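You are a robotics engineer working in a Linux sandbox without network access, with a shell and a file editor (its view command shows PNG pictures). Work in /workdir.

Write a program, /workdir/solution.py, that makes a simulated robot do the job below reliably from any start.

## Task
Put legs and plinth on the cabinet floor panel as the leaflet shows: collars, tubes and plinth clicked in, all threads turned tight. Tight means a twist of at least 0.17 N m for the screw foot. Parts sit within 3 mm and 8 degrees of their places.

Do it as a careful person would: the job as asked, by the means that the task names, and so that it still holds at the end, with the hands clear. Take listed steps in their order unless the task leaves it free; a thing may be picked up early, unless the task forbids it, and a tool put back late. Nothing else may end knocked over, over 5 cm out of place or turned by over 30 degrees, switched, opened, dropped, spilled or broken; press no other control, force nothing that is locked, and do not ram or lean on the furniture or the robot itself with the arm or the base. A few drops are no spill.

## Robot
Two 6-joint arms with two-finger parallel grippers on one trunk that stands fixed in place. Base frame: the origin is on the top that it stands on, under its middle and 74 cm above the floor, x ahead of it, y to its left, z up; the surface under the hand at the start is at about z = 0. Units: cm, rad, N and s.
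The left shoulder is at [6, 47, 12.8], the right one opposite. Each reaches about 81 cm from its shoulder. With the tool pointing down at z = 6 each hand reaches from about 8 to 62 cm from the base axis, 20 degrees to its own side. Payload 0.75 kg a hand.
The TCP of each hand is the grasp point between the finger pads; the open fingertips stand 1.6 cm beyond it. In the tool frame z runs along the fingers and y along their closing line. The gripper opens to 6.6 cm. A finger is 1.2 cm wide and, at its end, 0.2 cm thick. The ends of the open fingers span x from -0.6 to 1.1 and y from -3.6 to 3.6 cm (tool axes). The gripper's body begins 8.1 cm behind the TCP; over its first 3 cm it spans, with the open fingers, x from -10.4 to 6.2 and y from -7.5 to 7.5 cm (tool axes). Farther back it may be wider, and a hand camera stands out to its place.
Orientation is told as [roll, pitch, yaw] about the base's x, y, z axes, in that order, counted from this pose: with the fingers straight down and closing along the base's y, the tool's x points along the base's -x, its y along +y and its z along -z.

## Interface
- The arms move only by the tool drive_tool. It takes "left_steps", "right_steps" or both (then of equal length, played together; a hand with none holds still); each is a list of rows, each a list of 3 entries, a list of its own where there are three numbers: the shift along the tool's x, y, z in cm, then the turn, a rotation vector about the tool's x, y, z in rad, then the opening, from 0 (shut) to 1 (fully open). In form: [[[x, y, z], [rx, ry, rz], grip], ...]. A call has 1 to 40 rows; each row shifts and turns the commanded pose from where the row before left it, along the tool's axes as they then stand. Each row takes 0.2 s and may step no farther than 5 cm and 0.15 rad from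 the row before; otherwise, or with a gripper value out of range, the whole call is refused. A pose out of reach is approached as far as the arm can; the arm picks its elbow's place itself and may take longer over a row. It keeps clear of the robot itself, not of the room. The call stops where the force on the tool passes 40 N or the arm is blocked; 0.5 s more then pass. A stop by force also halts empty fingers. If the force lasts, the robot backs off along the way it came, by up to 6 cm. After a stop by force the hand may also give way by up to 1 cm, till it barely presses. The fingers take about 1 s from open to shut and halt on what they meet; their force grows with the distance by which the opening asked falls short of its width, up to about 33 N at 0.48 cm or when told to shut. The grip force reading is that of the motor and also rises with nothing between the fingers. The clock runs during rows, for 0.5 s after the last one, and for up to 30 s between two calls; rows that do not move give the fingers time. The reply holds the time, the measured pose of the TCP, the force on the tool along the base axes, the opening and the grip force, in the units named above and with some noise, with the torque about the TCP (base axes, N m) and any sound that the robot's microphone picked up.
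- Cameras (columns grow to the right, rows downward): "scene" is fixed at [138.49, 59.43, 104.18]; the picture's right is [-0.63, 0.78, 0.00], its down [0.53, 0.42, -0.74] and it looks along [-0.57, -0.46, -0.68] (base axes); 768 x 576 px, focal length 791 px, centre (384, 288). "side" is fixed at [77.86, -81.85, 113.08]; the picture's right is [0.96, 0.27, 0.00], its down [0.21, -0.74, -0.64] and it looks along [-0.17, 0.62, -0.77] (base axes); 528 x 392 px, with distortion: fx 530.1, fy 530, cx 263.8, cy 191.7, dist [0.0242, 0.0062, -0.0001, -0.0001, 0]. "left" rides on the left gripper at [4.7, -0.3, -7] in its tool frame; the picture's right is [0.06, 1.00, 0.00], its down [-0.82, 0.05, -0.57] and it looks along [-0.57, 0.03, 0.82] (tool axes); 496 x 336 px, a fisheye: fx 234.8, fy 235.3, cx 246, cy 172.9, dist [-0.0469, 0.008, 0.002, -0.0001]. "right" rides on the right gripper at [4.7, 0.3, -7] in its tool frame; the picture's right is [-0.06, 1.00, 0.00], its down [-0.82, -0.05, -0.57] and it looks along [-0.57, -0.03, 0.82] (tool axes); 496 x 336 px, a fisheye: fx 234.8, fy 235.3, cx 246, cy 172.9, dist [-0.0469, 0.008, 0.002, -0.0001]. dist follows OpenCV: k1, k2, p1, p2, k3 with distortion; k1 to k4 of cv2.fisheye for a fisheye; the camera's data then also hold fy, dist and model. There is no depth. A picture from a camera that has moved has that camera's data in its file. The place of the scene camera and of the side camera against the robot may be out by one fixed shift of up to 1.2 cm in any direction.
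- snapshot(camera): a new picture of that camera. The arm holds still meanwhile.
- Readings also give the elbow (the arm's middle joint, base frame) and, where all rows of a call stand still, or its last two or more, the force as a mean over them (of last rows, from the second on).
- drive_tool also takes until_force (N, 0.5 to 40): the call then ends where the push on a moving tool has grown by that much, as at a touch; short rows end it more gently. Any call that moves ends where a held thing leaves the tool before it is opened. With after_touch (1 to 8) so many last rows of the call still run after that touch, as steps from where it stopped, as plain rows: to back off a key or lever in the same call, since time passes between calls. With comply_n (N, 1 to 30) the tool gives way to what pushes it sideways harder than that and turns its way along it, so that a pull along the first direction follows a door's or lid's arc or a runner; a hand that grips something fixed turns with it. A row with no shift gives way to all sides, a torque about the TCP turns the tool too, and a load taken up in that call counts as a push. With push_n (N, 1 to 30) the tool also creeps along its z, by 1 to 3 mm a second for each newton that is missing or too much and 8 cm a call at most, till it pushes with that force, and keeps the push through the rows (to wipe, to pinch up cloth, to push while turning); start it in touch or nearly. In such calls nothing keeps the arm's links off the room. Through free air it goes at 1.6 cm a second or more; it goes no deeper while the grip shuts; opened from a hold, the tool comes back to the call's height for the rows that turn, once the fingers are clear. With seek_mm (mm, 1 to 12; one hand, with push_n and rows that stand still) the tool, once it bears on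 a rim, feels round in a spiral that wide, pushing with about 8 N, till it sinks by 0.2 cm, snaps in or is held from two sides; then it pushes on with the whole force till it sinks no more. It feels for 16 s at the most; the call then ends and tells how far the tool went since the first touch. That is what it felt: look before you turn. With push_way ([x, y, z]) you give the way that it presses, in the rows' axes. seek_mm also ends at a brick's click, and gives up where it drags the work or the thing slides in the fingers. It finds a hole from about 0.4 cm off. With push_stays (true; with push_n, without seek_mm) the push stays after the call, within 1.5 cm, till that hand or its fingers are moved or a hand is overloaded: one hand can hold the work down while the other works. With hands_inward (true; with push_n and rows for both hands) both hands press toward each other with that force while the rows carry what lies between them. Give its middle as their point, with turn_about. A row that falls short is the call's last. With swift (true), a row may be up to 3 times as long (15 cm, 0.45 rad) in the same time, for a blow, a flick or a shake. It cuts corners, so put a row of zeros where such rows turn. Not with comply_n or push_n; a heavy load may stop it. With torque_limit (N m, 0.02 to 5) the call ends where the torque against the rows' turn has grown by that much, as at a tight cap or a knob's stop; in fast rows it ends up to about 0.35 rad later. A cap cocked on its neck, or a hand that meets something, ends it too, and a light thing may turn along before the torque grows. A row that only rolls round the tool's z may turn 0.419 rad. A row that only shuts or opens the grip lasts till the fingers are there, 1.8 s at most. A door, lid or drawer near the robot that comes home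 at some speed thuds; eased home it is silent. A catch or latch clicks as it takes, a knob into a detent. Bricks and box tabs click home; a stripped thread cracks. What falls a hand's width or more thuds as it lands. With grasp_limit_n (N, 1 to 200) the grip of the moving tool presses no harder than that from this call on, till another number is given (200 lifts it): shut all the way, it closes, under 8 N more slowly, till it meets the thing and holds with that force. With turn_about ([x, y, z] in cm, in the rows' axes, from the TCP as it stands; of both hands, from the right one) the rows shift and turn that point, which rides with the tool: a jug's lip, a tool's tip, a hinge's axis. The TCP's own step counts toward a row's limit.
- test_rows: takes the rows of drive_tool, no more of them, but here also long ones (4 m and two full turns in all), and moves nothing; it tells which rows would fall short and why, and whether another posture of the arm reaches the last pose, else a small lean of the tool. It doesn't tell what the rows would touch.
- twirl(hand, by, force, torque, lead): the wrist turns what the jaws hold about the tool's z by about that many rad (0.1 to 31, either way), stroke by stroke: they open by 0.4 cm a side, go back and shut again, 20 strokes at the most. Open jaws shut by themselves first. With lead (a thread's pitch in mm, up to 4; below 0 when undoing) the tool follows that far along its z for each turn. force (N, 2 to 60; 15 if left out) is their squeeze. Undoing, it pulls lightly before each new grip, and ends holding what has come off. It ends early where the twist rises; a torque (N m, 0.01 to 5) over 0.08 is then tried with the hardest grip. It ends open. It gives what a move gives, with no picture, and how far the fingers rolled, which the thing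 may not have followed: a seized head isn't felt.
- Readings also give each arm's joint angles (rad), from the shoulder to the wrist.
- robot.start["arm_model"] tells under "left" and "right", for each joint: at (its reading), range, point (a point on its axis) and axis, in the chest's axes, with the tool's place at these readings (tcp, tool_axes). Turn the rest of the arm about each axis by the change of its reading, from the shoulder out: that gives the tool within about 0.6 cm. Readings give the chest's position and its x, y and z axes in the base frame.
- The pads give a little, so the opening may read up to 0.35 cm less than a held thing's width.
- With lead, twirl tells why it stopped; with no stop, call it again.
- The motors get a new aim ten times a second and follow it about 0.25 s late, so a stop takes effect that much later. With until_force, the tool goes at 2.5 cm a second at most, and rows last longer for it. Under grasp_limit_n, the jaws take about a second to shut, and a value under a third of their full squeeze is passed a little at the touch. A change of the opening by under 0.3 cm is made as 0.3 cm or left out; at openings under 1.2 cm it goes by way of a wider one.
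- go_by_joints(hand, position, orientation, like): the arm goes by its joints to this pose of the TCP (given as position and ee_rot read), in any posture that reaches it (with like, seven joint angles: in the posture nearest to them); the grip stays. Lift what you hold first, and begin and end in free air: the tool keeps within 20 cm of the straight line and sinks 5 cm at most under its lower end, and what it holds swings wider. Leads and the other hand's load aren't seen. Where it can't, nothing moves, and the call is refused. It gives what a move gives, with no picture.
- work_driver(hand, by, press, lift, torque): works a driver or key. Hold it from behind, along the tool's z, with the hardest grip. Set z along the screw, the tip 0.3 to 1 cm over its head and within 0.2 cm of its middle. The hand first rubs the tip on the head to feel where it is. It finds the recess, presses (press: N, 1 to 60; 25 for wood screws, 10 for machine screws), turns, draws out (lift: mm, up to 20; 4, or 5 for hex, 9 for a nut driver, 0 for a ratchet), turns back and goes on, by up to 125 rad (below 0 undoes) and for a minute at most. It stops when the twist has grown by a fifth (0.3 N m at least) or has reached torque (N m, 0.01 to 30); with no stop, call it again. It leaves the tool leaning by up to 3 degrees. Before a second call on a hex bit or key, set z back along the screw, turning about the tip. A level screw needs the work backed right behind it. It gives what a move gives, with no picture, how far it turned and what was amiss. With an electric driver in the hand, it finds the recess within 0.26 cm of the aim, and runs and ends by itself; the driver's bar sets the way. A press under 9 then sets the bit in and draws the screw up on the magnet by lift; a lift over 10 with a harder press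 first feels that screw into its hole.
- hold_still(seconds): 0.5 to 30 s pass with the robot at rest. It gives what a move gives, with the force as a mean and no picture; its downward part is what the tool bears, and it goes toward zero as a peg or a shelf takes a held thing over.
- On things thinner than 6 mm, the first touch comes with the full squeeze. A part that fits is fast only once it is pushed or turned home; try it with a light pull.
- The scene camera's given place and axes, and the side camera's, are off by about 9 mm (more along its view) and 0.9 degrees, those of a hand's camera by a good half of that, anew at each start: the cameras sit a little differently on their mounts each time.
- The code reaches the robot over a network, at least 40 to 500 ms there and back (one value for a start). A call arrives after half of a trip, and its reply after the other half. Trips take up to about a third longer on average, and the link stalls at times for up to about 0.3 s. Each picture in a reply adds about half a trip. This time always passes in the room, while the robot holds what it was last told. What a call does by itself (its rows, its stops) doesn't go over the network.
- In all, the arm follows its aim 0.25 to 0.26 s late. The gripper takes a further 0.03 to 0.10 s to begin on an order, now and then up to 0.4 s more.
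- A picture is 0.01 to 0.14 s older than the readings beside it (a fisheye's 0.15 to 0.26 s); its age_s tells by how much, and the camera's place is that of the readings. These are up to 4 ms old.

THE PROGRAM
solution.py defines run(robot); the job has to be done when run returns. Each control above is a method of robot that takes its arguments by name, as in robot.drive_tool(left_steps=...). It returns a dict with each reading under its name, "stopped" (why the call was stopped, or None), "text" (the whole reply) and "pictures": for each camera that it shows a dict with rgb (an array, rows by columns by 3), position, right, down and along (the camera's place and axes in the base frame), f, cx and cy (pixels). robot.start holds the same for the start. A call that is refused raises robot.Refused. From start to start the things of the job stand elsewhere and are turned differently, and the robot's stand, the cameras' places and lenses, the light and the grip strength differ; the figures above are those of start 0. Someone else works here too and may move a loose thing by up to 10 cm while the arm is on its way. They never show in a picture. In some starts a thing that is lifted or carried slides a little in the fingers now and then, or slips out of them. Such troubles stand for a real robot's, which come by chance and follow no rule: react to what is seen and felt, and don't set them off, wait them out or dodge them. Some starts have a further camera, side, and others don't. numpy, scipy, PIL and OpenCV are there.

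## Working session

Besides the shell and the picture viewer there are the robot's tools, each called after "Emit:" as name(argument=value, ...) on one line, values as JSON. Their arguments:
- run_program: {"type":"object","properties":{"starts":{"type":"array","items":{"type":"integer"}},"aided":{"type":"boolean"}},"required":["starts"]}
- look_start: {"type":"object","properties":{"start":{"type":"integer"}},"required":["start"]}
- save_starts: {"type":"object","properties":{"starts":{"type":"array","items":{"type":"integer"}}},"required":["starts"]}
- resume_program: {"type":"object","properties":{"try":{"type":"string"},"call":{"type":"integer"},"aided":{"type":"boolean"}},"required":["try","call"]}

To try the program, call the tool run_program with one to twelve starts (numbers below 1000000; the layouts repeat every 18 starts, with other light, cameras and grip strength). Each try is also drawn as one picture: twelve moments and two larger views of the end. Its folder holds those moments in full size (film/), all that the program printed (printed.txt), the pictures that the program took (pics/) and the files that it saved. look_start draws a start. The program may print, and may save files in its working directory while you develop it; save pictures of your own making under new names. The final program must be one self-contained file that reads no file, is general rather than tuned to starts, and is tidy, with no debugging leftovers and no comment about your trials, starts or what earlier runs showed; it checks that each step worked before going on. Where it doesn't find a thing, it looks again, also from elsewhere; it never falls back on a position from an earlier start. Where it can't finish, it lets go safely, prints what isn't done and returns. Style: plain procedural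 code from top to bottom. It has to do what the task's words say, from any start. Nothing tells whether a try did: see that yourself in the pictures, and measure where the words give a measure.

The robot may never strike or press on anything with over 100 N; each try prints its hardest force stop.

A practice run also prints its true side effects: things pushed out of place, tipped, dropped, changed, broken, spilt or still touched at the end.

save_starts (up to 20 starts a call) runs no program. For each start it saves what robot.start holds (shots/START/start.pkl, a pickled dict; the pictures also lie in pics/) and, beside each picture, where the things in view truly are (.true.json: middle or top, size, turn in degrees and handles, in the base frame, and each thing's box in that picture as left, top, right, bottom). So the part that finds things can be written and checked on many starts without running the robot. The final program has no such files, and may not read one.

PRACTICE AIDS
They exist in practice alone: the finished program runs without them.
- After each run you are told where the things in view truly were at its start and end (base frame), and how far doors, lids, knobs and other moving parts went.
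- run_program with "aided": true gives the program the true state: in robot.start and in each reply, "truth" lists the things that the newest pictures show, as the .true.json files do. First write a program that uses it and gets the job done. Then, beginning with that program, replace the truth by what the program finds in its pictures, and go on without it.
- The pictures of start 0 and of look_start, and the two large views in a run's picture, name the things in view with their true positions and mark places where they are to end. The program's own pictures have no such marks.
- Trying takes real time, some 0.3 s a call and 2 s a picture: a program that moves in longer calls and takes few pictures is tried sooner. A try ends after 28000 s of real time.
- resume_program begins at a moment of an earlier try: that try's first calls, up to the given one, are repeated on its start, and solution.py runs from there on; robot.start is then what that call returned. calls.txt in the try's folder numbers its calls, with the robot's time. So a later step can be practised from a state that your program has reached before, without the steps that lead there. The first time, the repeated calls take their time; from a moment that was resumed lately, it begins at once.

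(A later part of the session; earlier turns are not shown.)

```bash
cd /workdir; cat dev/p3_shapes.py dev/p4_fit.py
```

```text
# ---------------------------------------------------------------- shapes of the kit's parts and of the fingers

ROOM, FINGER, BLACK, WHITE, STRIPE, MAT, WOOD, BLUE, CREAM, STEEL, TABLE, SHADE = range(12)
COLOURS = np.array([[140, 132, 120], [35, 35, 35], [32, 32, 33], [232, 232, 232], [155, 165, 185], [100, 107, 120],
                    [135, 95, 45], [125, 135, 158], [200, 195, 175], [170, 170, 165], [195, 192, 183], [125, 120, 103]], float)


def ring(r, z0, z1, colour, bore=0.0):
    return {"r": r, "z": (z0, z1), "bore": bore, "colour": colour}


def hull(points, colour, traced=True):
    """A convex solid: its faces' planes and its sharp edges."""
    h = ConvexHull(np.array(points, float))
    edges = [h.points[np.delete(h.simplices[i], k)] for i in range(len(h.simplices))
             for k, j in enumerate(h.neighbors[i]) if i < j and h.equations[i, :3] @ h.equations[j, :3] < 0.999]
    return {"planes": np.unique(h.equations.round(5), axis=0), "edges": edges if traced else [], "colour": colour,
            "low": h.min_bound, "high": h.max_bound, "z": (h.min_bound[2], h.max_bound[2])}


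def box(x, y, z, colour, traced=True):
    return hull([(a, b, c) for a in x for b in y for c in z], colour, traced)


# The panel's frame: origin in the middle of its upper face, -x toward the edge marked for the plinth.
HOLES = np.array([[-3.5, -13.5, 0], [6.0, -13.5, 0], [-3.5, 13.5, 0], [6.0, 13.5, 0]])
HOLE_RADIUS = 1.72
PANEL_TOP = 2.7
MAT_TOP = 0.9

# A part's origin is the middle of its underside; the plinth's lies between the tips of its two hooks.
SHAPES = {
    "panel": [dict(box((-10.5, 10.5), (-19, 19), (-1.8, 0), WOOD), top=WHITE, patch=((-9.8, -18.7), (-8.4, 18.7), STRIPE), holes=HOLES)],
    "board": [box((-19.7, 11.3), (-40, 40), (-2.7, -2.0), WOOD), box((-19.48, 11.08), (-39.78, 39.78), (-2.6, -1.8), MAT),
              box((-28, 13), (-46, 43), (-3, -2.7), TABLE, False)]
             + [box((-18.2, -4.0), (y - 2, y + 2), (-1.8, -0.4), WOOD) for y in (26.2, 35.2)]
             + [box(x, (y - 1.5, y + 1.5), (-1.8, 0.4), WOOD) for y in (-8, 8) for x in ((-19.3, -17.93), (-16.67, -15.3))],
    "collar": [ring(1.66, 0, 1.0, BLACK), ring(2.79, 1.0, 1.38, BLACK), ring(2.13, 1.38, 3.36, BLACK)],
    "tube": [ring(1.665, 0, 8.14, BLACK)],
    "foot": [ring(1.17, 0, 2.9, BLACK), ring(2.55, 2.9, 4.0, BLACK)],
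    "clip": [dict(ring(2.24, 0, 1.6, SHADE, 1.75), top=CREAM), dict(box((-2.6, -2.1), (-0.55, 0.55), (0, 1.6), SHADE), top=CREAM),
             dict(box((-4.2, -2.6), (-0.8, 0.8), (0, 1.6), SHADE), top=CREAM, patch=((-3.85, -0.45), (-2.95, 0.45), SHADE))],
    "plinth": [box((-2.8, -1.6), (-19, 19), (-2.7, 6.5), BLUE)]
              + [box(x, (y - w, y + w), z, STEEL) for y in (-13.5, 13.5)
                 for x, w, z in (((-1.6, -1.5), 1.2, (0.9, 3.5)), ((-1.5, 0.4), 0.5, (1.4, 1.9)), ((-0.35, 0.35), 0.35, (0, 1.4)))],
}


def thing(kind, T):
    return {"kind": kind, "T": T, "shape": SHAPES[kind]}


def colour_at(solid, P):
    """The colours at points on a solid whose upper face differs from its sides and may bear a patch and holes."""
    colour = np.full(len(P), solid["top"])
    if "patch" in solid:
        low, high, patch = solid["patch"]
        colour[((P[:, :2] > low) & (P[:, :2] < high)).all(1)] = patch
    for hole in solid.get("holes", []):
        colour[np.linalg.norm(P - hole, axis=1) < HOLE_RADIUS] = solid["colour"]
    colour[P[:, 2] < solid["z"][1] - 1e-3] = solid["colour"]
    return colour


def cast(things, origin, directions):
    """For rays from one point: the distance, colour and number of the first thing that each meets."""
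    n = len(directions)
    depth, colour, owner = np.full(n, 1e4), np.full(n, ROOM), np.full(n, -1)
    with np.errstate(divide="ignore", invalid="ignore"):
        for k, t in enumerate(things):
            o = (origin - t["T"][:3, 3]) @ t["T"][:3, :3]
            d = directions @ t["T"][:3, :3] + 1e-12
            for s in t["shape"]:
                if "planes" in s:
                    slope = d @ s["planes"][:, :3].T
                    at = -(s["planes"][:, :3] @ o + s["planes"][:, 3]) / slope
                    near = np.where(slope < 0, at, -1e9).max(1)
                    far = np.where(slope > 0, at, 1e9).min(1)
                else:
                    a, b = d[:, 0] ** 2 + d[:, 1] ** 2, d[:, :2] @ o[:2]
                    root = np.sqrt(b * b - a * (o[:2] @ o[:2] - s["r"] ** 2))
                    z0, z1 = (s["z"][0] - o[2]) / d[:, 2], (s["z"][1] - o[2]) / d[:, 2]
                    near = np.maximum((-b - root) / a, np.minimum(z0, z1))
                    far = np.minimum((-b + root) / a, np.maximum(z0, z1))
                    if s["bore"]:
                        root = np.sqrt(b * b - a * (o[:2] @ o[:2] - s["bore"] ** 2))
                        near = np.where((near > (-b - root) / a) & (near < (-b + root) / a), (-b + root) / a, near)
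                hit = (near < far) & (near > 0) & (near < depth)
                depth[hit], colour[hit], owner[hit] = near[hit], s["colour"], k
                if "top" in s:
                    colour[hit] = colour_at(s, o + d[hit] * near[hit, None])
    return depth, colour, owner


def line_points(a, b, step):
    a, b = np.array(a, float), np.array(b, float)
    n = max(2, int(np.linalg.norm(b - a) / step))
    return np.hstack([a + (b - a) * ((np.arange(n) + 0.5) / n)[:, None], np.tile(unit(b - a), (n, 1))])


def circle_points(centre, r, step):
    a = np.linspace(0, 2 * np.pi, max(16, int(2 * np.pi * r / step)), endpoint=False)
    return np.c_[centre + r * np.c_[np.cos(a), np.sin(a), 0 * a], -np.sin(a), np.cos(a), 0 * a]


def outline(t, eye):
    """Points and directions, in the thing's own frame, along the lines where it may show an edge."""
    o = put(inv(t["T"]), eye)
    step = {"panel": 0.7, "board": 0.7, "plinth": 0.3, "clip": 0.18}.get(t["kind"], 0.25)
    out = [np.zeros((0, 6))]
    for s in t["shape"]:
        if "planes" in s:
            out += [line_points(a, b, step) for a, b in s["edges"]]
        else:
            out += [circle_points([0, 0, z], r, step) for z in s["z"] for r in (s["r"], s["bore"]) if r]
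            if np.hypot(o[0], o[1]) > s["r"]:
                for side in (-1, 1):
                    a = np.arctan2(o[1], o[0]) + side * np.arccos(s["r"] / np.hypot(o[0], o[1]))
                    x, y = s["r"] * np.cos(a), s["r"] * np.sin(a)
                    out.append(line_points([x, y, s["z"][0]], [x, y, s["z"][1]], step))
        out += [circle_points(hole, HOLE_RADIUS, 0.25) for hole in s.get("holes", [])]
        if "patch" in s:
            (x0, y0), (x1, y1), _ = s["patch"]
            corners = [(x, y, s["z"][1]) for x, y in ((x0, y0), (x1, y0), (x1, y1), (x0, y1))]
            out += [line_points(corners[i - 1], corners[i], step) for i in range(4)]
    return np.vstack(out)


def finger_shape(side):
    tip = [(x, side * y, 1.63) for x in (-0.17, 0.82) for y in (0, 0.18)]
    root = [(x, side * y, -3) for x in (-1.79, 1.75) for y in (0.44, 2.16)]
    blade = hull(tip + root, FINGER, False)
    blade["edges"] = [np.array(e) for e in ((tip[0], tip[2]), (tip[0], root[0]), (tip[3], root[3]))]
    heel = [(x, side * y, z) for y in (0.4, 3.6) for x, z in ((-2, -3), (1.8, -3), (2.7, -4.4), (2.7, -6), (1.8, -8), (-3.2, -8))]
    return [blade, hull(heel, FINGER, False)]


FINGERS = {side: finger_shape(side) for side in (-1, 1)}


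def fingers(tool, width):
    return [{"kind": "finger", "T": tool @ pose([0, side * width / 2, 0]), "shape": FINGERS[side]} for side in (-1, 1)]


def surface_points(points, step):
    """Points about `step` apart on the faces of the convex hull of some points."""
    h = ConvexHull(np.array(points, float))
    out = []
    for a, b, c in h.points[h.simplices]:
        n = int(max(np.linalg.norm(b - a), np.linalg.norm(c - a), np.linalg.norm(c - b)) / step) + 1
        out += [a + (b - a) * i / n + (c - a) * j / n for i in range(n + 1) for j in range(n + 1 - i)]
    out = np.array(out)
    return out[np.unique(np.round(out / step), axis=0, return_index=True)[1]]


def box_points(x, y, z, step):
    return surface_points([(a, b, c) for a in x for b in y for c in z], step)


BLADE_POINTS = surface_points([(x, y, 1.63) for x in (-0.2, 0.85) for y in (0, 0.25)]
                              + [(x, y, -3) for x in (-1.8, 1.8) for y in (0.4, 2.2)], 0.7)
HEEL_POINTS = box_points((-2.6, 2.6), (0.3, 2.5), (-8.1, -3.4), 1.1)
BODY_POINTS = np.vstack([box_points((-3.5, 2.7), (-7.5, 7.5), (-13, -8.1), 1.6), box_points((2.7, 6.2), (-1.8, 1.8), (-10, -5.8), 1.2),
                         box_points((-10.4, -3.5), (-2.5, 2.5), (-14, -8.1), 2.0), box_points((-3.5, 3.5), (-3.5, 3.5), (-23, -13), 2.5)])


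def hand_points(width, blades=True):
    finger = (np.vstack([BLADE_POINTS, HEEL_POINTS]) if blades else HEEL_POINTS) + [0, width / 2, 0]
    return np.vstack([finger, finger * [1, -1, 1], BODY_POINTS])


def distance(things, P):
    """How far each point is from the nearest of the things; less than zero inside."""
    least = np.full(P.shape[:-1], 1e3)
    for t in things:
        p = (P - t["T"][:3, 3]) @ t["T"][:3, :3]
        for s in t["shape"]:
            if "planes" in s:
                d = np.maximum(s["low"] - p, p - s["high"])
            else:
                d = np.stack([np.hypot(p[..., 0], p[..., 1]) - s["r"], np.maximum(s["z"][0] - p[..., 2], p[..., 2] - s["z"][1])], -1)
            least = np.minimum(least, np.sqrt((np.maximum(d, 0) ** 2).sum(-1)) + np.minimum(d.max(-1), 0))
    return least

# ---------------------------------------------------------------- fitting the shapes to a picture

def picture(pic):
    """The picture with its float copy."""
    return dict(pic, image=pic["rgb"].astype(np.float32))


def visible_edges(pic, C, things, used):
    """The edges that the things numbered in `used` should show from the camera pose C."""
    eye, to_camera = C[:3, 3], inv(C)
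    rows = [outline(things[k], eye) for k in used]
    owner = np.concatenate([np.full(len(r), k) for k, r in zip(used, rows)])
    local = np.vstack([r[:, :3] for r in rows])
    P = np.vstack([put(things[k]["T"], r[:, :3]) for k, r in zip(used, rows)])
    D = np.vstack([r[:, 3:] @ things[k]["T"][:3, :3].T for k, r in zip(used, rows)])
    Pc = put(to_camera, P)
    uv = project(pic, Pc)
    along = project(pic, put(to_camera, P + 0.01 * D)) - uv
    keep = in_picture(pic, uv, 5) & (Pc[:, 2] > 0)
    owner, local, P, uv, along = owner[keep], local[keep], P[keep], uv[keep], along[keep]
    normal = unit(along)[:, ::-1] * [1, -1]
    steps = np.array([-2.5, -0.3, 0.3, 2.5])
    probes = rays(pic, uv[:, None] + normal[:, None] * steps[:, None]).reshape(-1, 3) @ C[:3, :3].T
    depth, colour, hit = (a.reshape(-1, 4) for a in cast(things, eye, probes))
    distance = np.linalg.norm(P - eye, axis=1)
    keep = (colour[:, 0] == colour[:, 1]) & (colour[:, 2] == colour[:, 3]) & (colour[:, 1] != colour[:, 2])
    keep &= (depth[:, 1:3].min(1) > distance * 0.97 - 0.1) & (hit[:, 1:3] == owner[:, None]).any(1)
    keep &= (colour != FINGER).all(1)
    keep &= (colour != ROOM).all(1) | (colour == BLACK).any(1) | (colour == WHITE).any(1)
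    keep &= np.linalg.norm(COLOURS[colour[:, 2]] - COLOURS[colour[:, 1]], axis=1) > 60
    return {"owner": owner[keep], "local": local[keep], "uv": uv[keep], "normal": normal[keep],
            "sides": colour[keep, 1:3], "weight": np.minimum(1, np.linalg.norm(along[keep], axis=1) * 100 * 0.25 / 2.5)}


def edge_strength(pic, edges, reach):
    """How well the picture matches each edge at every half pixel along its normal."""
    steps = np.arange(-reach - 2, reach + 2.01, 0.5)
    at = edges["uv"][:, None] + edges["normal"][:, None] * steps[:, None]
    along = edges["normal"][:, None, ::-1] * [1, -1]
    line = (sample(pic["image"], at) + sample(pic["image"], at + along) + sample(pic["image"], at - along)) / 3
    a, b = COLOURS[edges["sides"][:, 0]], COLOURS[edges["sides"][:, 1]]
    level = np.einsum("nsc,nc->ns", line, (b - a) / ((b - a) ** 2).sum(1)[:, None])
    strength = level[:, 6:-2] - level[:, 2:-6]
    bright = np.log(line.mean(2) / pic.get("gain", 1.0) + 15)
    off = np.maximum(np.abs(bright[:, :-8] - np.log(a.mean(1) + 15)[:, None]), np.abs(bright[:, 8:] - np.log(b.mean(1) + 15)[:, None]))
    likeness = np.exp(-(np.maximum(off - 0.35, 0) / 0.35) ** 2) * in_picture(pic, at[:, 4:-4], 2)
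    return steps[4:-4], strength / pic.get("gain", 1.0), likeness


def find_edges(pic, edges, reach):
    """How far along its normal each edge shows, and whether it shows at all."""
    steps, strength, likeness = edge_strength(pic, edges, reach)
    peak = np.zeros_like(strength, bool)
    peak[:, 1:-1] = (strength[:, 1:-1] >= strength[:, :-2]) & (strength[:, 1:-1] > strength[:, 2:])
    score = np.minimum(strength, 0.6) * likeness * peak
    k = np.clip((score * (1 - 0.4 * (steps / reach) ** 2)).argmax(1), 1, len(steps) - 2)
    i = np.arange(len(k))
    a, b, c = strength[i, k - 1], strength[i, k], strength[i, k + 1]
    return steps[k] + 0.5 * np.clip(0.5 * (c - a) / (2 * b - a - c + 1e-9), -1, 1), score[i, k] > 0.15


def edge_slopes(pic, C, things, edges):
    """Where each edge lies, and the pixels that it moves along its normal per shift of its thing."""
    poses = np.array([t["T"] for t in things])[edges["owner"]]
    P = np.einsum("nij,nj->ni", poses[:, :3, :3], edges["local"]) + poses[:, :3, 3]
    to_camera = inv(C)
    return P, np.stack([((project(pic, put(to_camera, P + 0.01 * e)) - edges["uv"]) * edges["normal"]).sum(1) * 100 for e in np.eye(3)], 1)


def fit(pic, C, things, spread, free=None, used=None, reaches=(12, 8, 5, 3, 2, 2)):
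    """Fit the camera's pose, and the poses of the free things, to the edges in a picture.

    spread is the covariance of the camera's guess, and free maps a thing's number to the covariance of its guess.
    The free things are updated in place. Returns the camera's pose, the covariance of all that was fitted
    and, for each thing, how many edges it should show and how many of them were found."""
    free = free or {}
    used = [k for k, t in enumerate(things) if t["kind"] != "finger"] if used is None else used
    riders = {k: [k] + [i for i, t in enumerate(things) if "hole" in t and things[k]["kind"] == "panel"] for k in free}
    n = 6 + 6 * len(free)
    prior = np.zeros((n, n))
    for j, S in enumerate([spread] + list(free.values())):
        prior[6 * j:6 * j + 6, 6 * j:6 * j + 6] = np.linalg.inv(S)
    guesses = [C] + [things[k]["T"] for k in free]
    H, seen = prior, np.zeros((len(things), 2))
    for reach in reaches:
        edges = visible_edges(pic, C, things, used)
        if len(edges["uv"]) < 5:
            break
        offset, found = find_edges(pic, edges, reach)
        P, g = edge_slopes(pic, C, things, edges)
        J = np.hstack([-g, -np.cross(P - C[:3, 3], g)] + [np.hstack([g, np.cross(P - things[k]["T"][:3, 3], g)])
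                                                         * np.isin(edges["owner"], riders[k])[:, None] for k in free])
        drift = np.concatenate([gap(a, b) for a, b in zip([C] + [things[k]["T"] for k in free], guesses)])
        step = np.zeros(n)
        for width in np.geomspace(reach, max(0.5, reach / 6), 6):
            w = found * edges["weight"] / (1 + ((offset - J @ step) / width) ** 2) ** 2 / max(1.0, width) ** 2
            H = prior + (J.T * w) @ J
            step = np.linalg.solve(H, (J.T * w) @ offset - prior @ drift)
        C = nudged(C, step[:6])
        for j, k in enumerate(free):
            origin = things[k]["T"][:3, 3]
            move = nudged(pose(origin), step[6 + 6 * j:12 + 6 * j]) @ pose(-origin)
            for i in riders[k]:
                things[i]["T"] = move @ things[i]["T"]
        good = found & (np.abs(offset - J @ step) < 1.0)
        seen = np.stack([np.bincount(edges["owner"], w, len(things)) for w in (edges["weight"], edges["weight"] * good)], 1)
    return C, np.linalg.inv(H), seen


def covariance(shift, turn):
    return np.diag(np.r_[np.ones(3) * shift, np.ones(3) * turn] ** 2)


def level(shift, turn=1e-3):
    """The covariance of a thing that stands on a level face."""
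    return covariance([shift, shift, 1e-3], [1e-4, 1e-4, turn])


def align_roughly(pic, C, things, spread):
    """The camera pose within its spread at which the picture's light and dark best match the things."""
    h, w = pic["rgb"].shape[:2]
    uv = np.stack(np.meshgrid(np.arange(4, w, 9.0), np.arange(4, h, 9.0)), -1).reshape(-1, 2)
    d = rays(pic, uv) @ C[:3, :3].T
    solid = [t for t in things if t["kind"] != "finger" and not t.get("held")]
    carried = [t for t in things if t["kind"] == "finger" or t.get("held")]
    depth, colour, _ = cast(solid, C[:3, 3], d)
    clear = (cast(carried, C[:3, 3], d)[2] < 0) & in_picture(pic, uv, 0)
    mask = cv2.resize(cv2.erode(clear.reshape(-1, len(np.arange(4, w, 9.0))).astype(np.float32), np.ones((2, 2))), (w, h))
    keep = (colour != ROOM) & (depth < 80)
    P, wanted = d[keep] * depth[keep, None], np.log(COLOURS[colour[keep]] + 20)
    wanted = np.c_[wanted.mean(1), 1.5 * (wanted[:, 0] - wanted[:, 2])]
    image = np.log(pic["image"] + 20)
    image = np.dstack([image.mean(2), 1.5 * (image[..., 0] - image[..., 2]), mask])
    image = cv2.GaussianBlur(image, (0, 0), 1.5)
    random = np.random.default_rng(0)
    prior = np.linalg.inv(spread)
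    mean, S = np.zeros(6), spread
    for _ in range(7):
        tries = np.vstack([mean, random.multivariate_normal(mean, S, 250)])
        at = project(pic, (P - tries[:, None, :3]) @ (rot(tries[:, 3:]) @ C[:3, :3]))
        got = sample(image, at)
        weight = got[..., 2:] * in_picture(pic, at, 0)[..., None]
        total = weight.sum(1, keepdims=True) + 1e-6
        a = got[..., :2] - (got[..., :2] * weight).sum(1, keepdims=True) / total
        b = wanted - (wanted * weight).sum(1, keepdims=True) / total
        score = (a * b * weight).sum((1, 2)) / np.sqrt((a * a * weight).sum((1, 2)) * (b * b * weight).sum((1, 2)) + 1e-6)
        score -= 0.003 * np.einsum("ni,ij,nj->n", tries, prior, tries)
        best = tries[np.argsort(-score)[:20]]
        S = 0.7 * np.cov(best.T) + 0.3 * S
        mean = best.mean(0)
    return nudged(C, mean)


def fit_mount(pic, mount, width):
    """Where the hand's camera really sits, told by the outline of the fingers, and the share of it that was found."""
    blades = [{"kind": "blade", "T": f["T"], "shape": [dict(f["shape"][0], colour=BLACK)]} for f in fingers(np.eye(4), width)]
    edges = visible_edges(pic, mount, blades, [0, 1])
    P = np.array([put(blades[k]["T"], p) for k, p in zip(edges["owner"], edges["local"])])
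    outward = np.where(edges["sides"][:, :1] == BLACK, 3, -3) * edges["normal"]
    grey = np.log(cv2.GaussianBlur(pic["image"].mean(2), (0, 0), 1.5) + 20)
    span = np.arange(-1.8, 1.81, 0.15)
    tries = np.stack(np.meshgrid(span, span, span), -1).reshape(-1, 3)
    uv = project(pic, (P - mount[:3, 3] - tries[:, None]) @ mount[:3, :3])
    score = np.clip(sample(grey, uv + outward) - sample(grey, uv - outward), -1, 0.8).mean(1)
    mount, _, seen = fit(pic, shifted(mount, tries[score.argmax()]), blades, covariance(0.5, 0.005), reaches=(8, 5, 3, 2, 2))
    return mount, seen[:, 1].sum() / max(seen[:, 0].sum(), 1)
```

```bash
cd /workdir; cat dev/p5_arm.py dev/p6_move.py
```

```text
# ---------------------------------------------------------------- knowing where a hand really is

HANDS = ("left", "right")
FULL_WIDTH = 6.6
# What is unknown of an arm: its joints' offsets, a nudge of its base and a nudge of its tool.
ARM_SPREAD = np.r_[0.015, 0.025, 0.04, 0.06, 0.06, 0.06, [1.5] * 3, 0.008, 0.008, 0.02, [0.3] * 3, [0.015] * 3]


def corrected_model(model, errors):
    base = nudged(pose(model["points"][1]), errors[6:12]) @ pose(-model["points"][1])
    return {"at": model["at"] - errors[:6], "range": model["range"], "points": put(base, model["points"]),
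            "axes": model["axes"] @ base[:3, :3].T, "tool": base @ model["tool"] @ pose(errors[12:15], rot(errors[15:]))}


def new_arm(start, hand):
    model = arm_from_model(start["arm_model"][hand], frame(start["chest position"], start["chest axes"]))
    q = inverse(model, read_pose(start, hand), read_joints(start, hand))[0]
    mount = inv(read_pose(start, hand)) @ camera_pose(start["pictures"][hand])
    return {"hand": hand, "model": model, "real": model, "errors": np.zeros(18), "doubt": np.diag(ARM_SPREAD ** 2),
            "q": q, "aim": q, "q_seen": q, "told_mount": mount, "mount": mount, "width": start[hand + "_width"],
            "grip": 1.0, "held": None, "in_hand": None, "way": np.zeros(6), "in_step": False, "parked": False}


def tool_pose(arm):
    return forward(arm["real"], arm["q"])[0]


def note(job, reply):
    """Take over the readings of a reply."""
    for arm in job["arms"].values():
        arm["q"] = inverse(arm["model"], read_pose(reply, arm["hand"]), read_joints(reply, arm["hand"]))[0]
        arm["width"] = reply[arm["hand"] + "_width"]
        if arm["held"] is not None:
            arm["held"]["T"] = tool_pose(arm) @ arm["in_hand"]
    job["snaps"] += sum(line.startswith("heard") and ("snap" in line or "click" in line) for line in reply["text"].split("\n"))
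    return reply


def camera_slopes(arm):
    C = tool_pose(arm) @ arm["mount"]
    return np.stack([gap(forward(corrected_model(arm["model"], arm["errors"] + 1e-4 * e), arm["q"])[0] @ arm["mount"], C) * 1e4
                     for e in np.eye(18)], 1)


def snapshot(job, camera):
    return picture(job["robot"].snapshot(camera=camera)["pictures"][camera])


def look(job, arm):
    """Take a picture with the hand's camera and fit the hand's pose, the panel and the loose parts to it.

    Returns the view: the picture, its camera's pose and all that it may show."""
    pic = snapshot(job, arm["hand"])
    arm["q"] = inverse(arm["model"], camera_pose(pic) @ inv(arm["told_mount"]), arm["q"])[0]
    moved = min(1.0, np.linalg.norm(arm["q"] - arm["q_seen"]))
    arm["doubt"][12:, 12:] += covariance(0.05, 0.002) * (moved + 0.05)
    arm["q_seen"] = arm["q"]
    H = camera_slopes(arm)
    spread = H @ arm["doubt"] @ H.T + covariance(0.02, 0.001)
    guess = tool_pose(arm) @ arm["mount"]
    if arm["held"] is not None:
        arm["held"]["T"] = tool_pose(arm) @ arm["in_hand"]
    things = job["things"] + fingers(tool_pose(arm), arm["width"])
    used = [k for k, t in enumerate(job["things"]) if not t.get("held")]
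    C, reaches = guess, (8, 5, 3, 2, 2)
    if np.trace(spread[3:, 3:]) > 0.015 ** 2:
        C, reaches = align_roughly(pic, guess, things, spread), (12, 8, 5, 3, 2, 2)
        things = job["things"] + fingers(C @ inv(arm["mount"]), arm["width"])
    free = {k: things[k]["spread"] for k in used if "spread" in things[k] and "hole" not in things[k]}
    C, after, seen = fit(pic, C, things, spread, free, used, reaches)
    for j, k in enumerate(free):
        things[k]["spread"] = after[6 + 6 * j:12 + 6 * j, 6 + 6 * j:12 + 6 * j] + level(0.03, 1e-4 if things[k]["kind"] in ROUND else 0.003)
    for t, counts in zip(things, seen):
        t["seen"] = counts
    gain = arm["doubt"] @ H.T @ np.linalg.inv(spread)
    arm["errors"] = arm["errors"] + gain @ gap(C, guess)
    arm["doubt"] = arm["doubt"] - gain @ (spread - after[:6, :6]) @ gain.T
    arm["real"] = corrected_model(arm["model"], arm["errors"])
    trace("look", arm, pic, C, things, seen, gap(C, guess))
    return pic, C, job["things"] + fingers(C @ inv(arm["mount"]), arm["width"])


def shows(view, part):
    """Whether a view shows the part where it is believed to be: most of its outline, or for a black part its whole body."""
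    pic, C, things = view
    if part["seen"][1] > max(6, 0.5 * part["seen"][0]):
        return True
    uv = project(pic, put(inv(C) @ part["T"], outline(part, C[:3, 3])[:, :3]))
    uv = np.stack(np.meshgrid(*np.linspace(uv.min(0), uv.max(0), 40).T), -1)
    owner = cast(things, C[:3, 3], rays(pic, uv.reshape(-1, 2)) @ C[:3, :3].T)[2].reshape(40, 40)
    own = (owner == next(k for k, t in enumerate(things) if t is part)) & in_picture(pic, uv)
    own = cv2.erode(own.astype(np.uint8), np.ones((3, 3))) > 0
    dark = sample(pic["image"], uv).mean(2)[own] < 65 * pic.get("gain", 1.0)
    trace("fill", None, part["kind"], part["seen"], own.sum(), dark.sum())
    return part["kind"] in ROUND and len(dark) > 100 and dark.mean() > 0.85


def refit(view, part, spread, reaches=(20, 14, 9, 6, 4, 3, 2, 2)):
    """Fit one part's pose to a view."""
    pic, C, things = view
    before = part["T"]
    k = next(k for k, t in enumerate(things) if t is part)
    seen = fit(pic, C, things, covariance(1e-3, 1e-4), {k: spread}, [k], reaches)[2]
    part["seen"] = seen[k]
    trace("refit", None, pic, C, things, seen, gap(part["T"], before))


def slide_spread(tool, part):
    """The covariance of a held part's pose: it may slide between the pads and pivot about them, and a clip may turn."""
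    T = part["T"]
    lever = T[:3, 3] - (tool @ PAD)[:3, 3]
    ways = [np.r_[tool[:3, i] * s, 0, 0, 0] for i, s in enumerate((0.2, 0.04, 0.2))]
    ways += [np.r_[np.cross(tool[:3, i], lever), tool[:3, i]] * s for i, s in enumerate((0.006, 0.06, 0.006))]
    ways += [np.r_[0, 0, 0, T[:3, 2]] * 0.04 * (part["kind"] == "clip")]
    return np.array(ways).T @ np.array(ways)


def centred(kind, in_hand):
    """A part's pose in the hand after the fingers have drawn it to their middle and set it square to them."""
    if kind == "plinth":
        turn = np.cross(in_hand[:3, 0], np.array([0, np.sign(in_hand[1, 0]), 0]))
    else:
        turn = np.cross(in_hand[:3, 2], [0, -in_hand[1, 2], 0])
    at = put(in_hand, GRIP_AT[kind])
    return pose(at * [1, 0, 1], rot(turn)) @ pose(-at) @ in_hand


def look_at_held(job, arm):
    """Look, and measure how the held part sits in the fingers."""
    part = arm["held"]
    view = look(job, arm)
    tool = view[1] @ inv(arm["mount"])
    part["T"] = tool @ arm["in_hand"]
    refit(view, part, slide_spread(tool, part))
    arm["in_hand"] = inv(tool) @ part["T"]
# ---------------------------------------------------------------- moving soft joints

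class Setback(Exception):
    """A step went otherwise than planned."""


SHOULDER = np.eye(6)[1]
STIFFNESS = np.array([105.0, 260.0, 330.0, 38.0, 100.0, 5.0])


def drive(job, arm, aims, rest=0, pace=1.0, **options):
    """Take the commanded pose through the given joint angles, with `rest` still rows at the end."""
    rows, T = [], forward(arm["model"], arm["aim"])[0]
    for aim in aims:
        start = arm["aim"]
        d = gap(forward(arm["model"], aim)[0], T)
        n = int(max(np.linalg.norm(d[:3]) / 3.0, np.linalg.norm(d[3:]) / 0.11, np.abs(aim - start).max() / 0.11) / pace) + 1
        for i in range(1, n + 1):
            before, T = T, forward(arm["model"], start + (aim - start) * i / n)[0]
            step = inv(before) @ T
            rows.append([step[:3, 3].tolist(), rotvec(step[:3, :3]).tolist(), arm["grip"]])
        arm["aim"] = aim
    rows += [[[0, 0, 0], [0, 0, 0], arm["grip"]]] * rest
    for i in range(0, len(rows), 40):
        reply = note(job, job["robot"].drive_tool(**{arm["hand"] + "_steps": rows[i:i + 40]}, **options))
        trace("drive", arm, reply)
        if reply["stopped"]:
            arm["aim"], arm["in_step"] = arm["q"], False
            break
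    return reply


def get_in_step(job, arm):
    """Command a whole pose once, so that the program knows exactly where the rows' steps begin."""
    T = forward(arm["model"], arm["aim"])[0]
    note(job, job["robot"].go_by_joints(hand=arm["hand"], position=T[:3, 3].tolist(), like=np.insert(arm["aim"], 2, 0).tolist(),
                                        orientation=Rotation.from_matrix(T[:3, :3] @ TOOL_DOWN).as_euler("xyz").tolist()))
    arm["in_step"] = True


def set_grip(job, arm, width, rest=1, **options):
    arm["grip"] = float(np.clip(width / FULL_WIDTH, 0, 1))
    return drive(job, arm, [], rest, **options)


def slack(arm, q):
    """How far each joint's aim must lie from q to bear the arm's weight, and how far beyond that to overcome friction."""
    T = forward(arm["model"], q)[0]
    wrist = T[:3, 3] - 16 * T[:3, 2] - arm["model"]["points"][1]
    r = np.hypot(wrist[0], wrist[1])
    return (-np.array([0, 0.007 + 0.0004 * r, 0.006 + 0.00012 * r, 0, -0.002, 0]),
            np.array([0.002, 0.009 + 0.00027 * r, 0.008, 0.003, 0.004, 0.003]))


def follow(job, arm, qs, rest=0, pace=1.0):
    """Go through the given joint angles, with each aim leading by the joint's friction."""
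    aims = []
    for q, before in zip(qs, [arm["q"]] + list(qs)):
        weight, friction = slack(arm, q)
        arm["way"] = np.where(np.abs(q - before) > 0.002, np.sign(q - before), arm["way"])
        aims.append(q + weight + arm["way"] * friction)
    reply = drive(job, arm, aims, rest, pace)
    trace("follow", arm, qs)
    return reply


def solve(arm, T, near=None):
    q, short = inverse(arm["real"], T, arm["q"] if near is None else near)
    if not short < 1.5:
        raise Setback(f"the {arm['hand']} arm does not reach {T[:3, 3].round(1)}")
    return q


def line_to(arm, T, step=1.0):
    """Joint angles along the straight line from the tool's pose to T."""
    now, q, qs = tool_pose(arm), arm["q"], []
    d = gap(T, now)
    n = int(max(np.linalg.norm(d[:3]) / step, np.linalg.norm(d[3:]) / 0.1)) + 1
    for i in range(1, n + 1):
        q = solve(arm, nudged(now, d * i / n), q)
        qs.append(q)
    return qs


def slopes_at(arm, q, in_hand):
    """The pose of a frame that rides with the tool, and its Jacobian."""
    T, J = forward(arm["real"], q)
    P = T @ in_hand
    return P, np.vstack([J[:3] + np.cross(J[3:].T, P[:3, 3] - T[:3, 3]).T, J[3:]])


def lowered_to(arm, in_hand, height):
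    """The joint angles at which the shoulder alone has brought a frame in the hand to a height."""
    q = arm["q"]
    for _ in range(3):
        P, J = slopes_at(arm, q, in_hand)
        q = q + SHOULDER * (height - P[2, 3]) / J[2, 1]
    return q


def trim(job, arm, in_hand, goal, allowed, landing=False, tries=5):
    """Bring a frame in the hand to its goal by small moves, made as far as may be by the joints that stick least.

    With `landing` it is only lined up, so that lowering the shoulder will bring it there. Returns what is left of the way."""
    for attempt in range(tries + 1):
        P, J = slopes_at(arm, lowered_to(arm, in_hand, goal[2, 3]) if landing else arm["q"], in_hand)
        e = gap(goal, P)
        trace("trim", arm, e)
        if np.abs(e / allowed).max() < 1 or attempt == tries:
            return e
        A, moving = J / allowed[:, None], np.ones(6, bool)
        for j, least in ((1, 0 if landing else 0.012), (0, 0.003), (2, 0.004), (3, 0.0015), (4, 0.0015), (5, 0.003), (5, 0)):
            step = np.linalg.solve((A * moving).T @ (A * moving) + np.diag([2e4, 3e3, 3e3, 500, 500, 500]), (A * moving).T @ (e / allowed))
            moving[j] &= abs(step[j]) >= least
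        if landing:
            step[1] = 0
        way = np.where(step != 0, np.sign(step), arm["way"])
        way[1] = np.sign(step[1])
        aim = arm["aim"] + step + (way - arm["way"]) * slack(arm, arm["q"])[1]
        arm["way"] = way
        drive(job, arm, [aim], 1)


def bear_down(job, arm, q, point, force, rest=1):
    """Aim so that the hand, held at q, presses straight down on a point with about that force."""
    T, J = forward(arm["real"], q)
    torque = -force * (J[2] + J[3:].T @ np.cross(point - T[:3, 3], UP)) / 100
    weight, friction = slack(arm, q)
    arm["way"] = SHOULDER * (force > 0)
    return drive(job, arm, [q + weight + arm["way"] * friction + torque / STIFFNESS], rest, 0.5)


def approach(azimuth, tilt):
    """The tool's axes when it points down and, by `tilt`, toward `azimuth`, with the fingers closing level."""
    return Rotation.from_euler("ZY", np.stack(np.broadcast_arrays(azimuth, -tilt), -1)).as_matrix() @ TOOL_DOWN


def bearing(arm, p):
    d = np.asarray(p)[:2] - arm["real"]["points"][1][:2]
    return np.arctan2(d[1], d[0])


def stretch(arm, T):
    """The distance from the shoulder to the wrist with the tool at T."""
    wrist = put(inv(arm["real"]["tool"]), arm["real"]["points"][4])
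    return np.linalg.norm(T[..., :3, :3] @ wrist + T[..., :3, 3] - arm["real"]["points"][1], axis=-1)


def held_points(arm):
    if arm["held"] is None:
        return np.zeros((0, 3))
    return put(arm["in_hand"], outline(arm["held"], np.array([0, 0, 1e3]))[::4, :3])


def obstacles(job, *but):
    return [t for t in job["things"] if not t.get("held") and not any(t is b for b in but)] + job["kept_clear"]


def path_clearance(job, arm, qs):
    points = np.vstack([hand_points(max(arm["width"], arm["grip"] * FULL_WIDTH)), held_points(arm)])
    steps = [qs[0]] + [a + (b - a) * f for a, b in zip(qs, qs[1:])
                       for f in np.linspace(0, 1, int(np.abs(b - a).max() / 0.05) + 2)[1:]]
    P = np.array([put(forward(arm["real"], q)[0], points) for q in steps])
    return distance(obstacles(job), P).min(1)


def travel(job, arm, T, rest=1, margin=2.5):
    """Go to T by the joints, raising the arm on the way as far as is needed to stay clear, and come down at the end."""
    if not arm["in_step"]:
        get_in_step(job, arm)
    start, goal = arm["q"], solve(arm, T)
    margin = min(margin, path_clearance(job, arm, [start])[0] - 0.3, path_clearance(job, arm, [goal])[0] - 0.3)
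    for lift in np.arange(0.05, 0.5, 0.05):
        qs = [start - (lift - 0.05) * SHOULDER, goal - lift * SHOULDER, goal][int(lift < 0.06):]
        if path_clearance(job, arm, [start] + qs).min() > margin:
            break
    return follow(job, arm, qs, rest)
```

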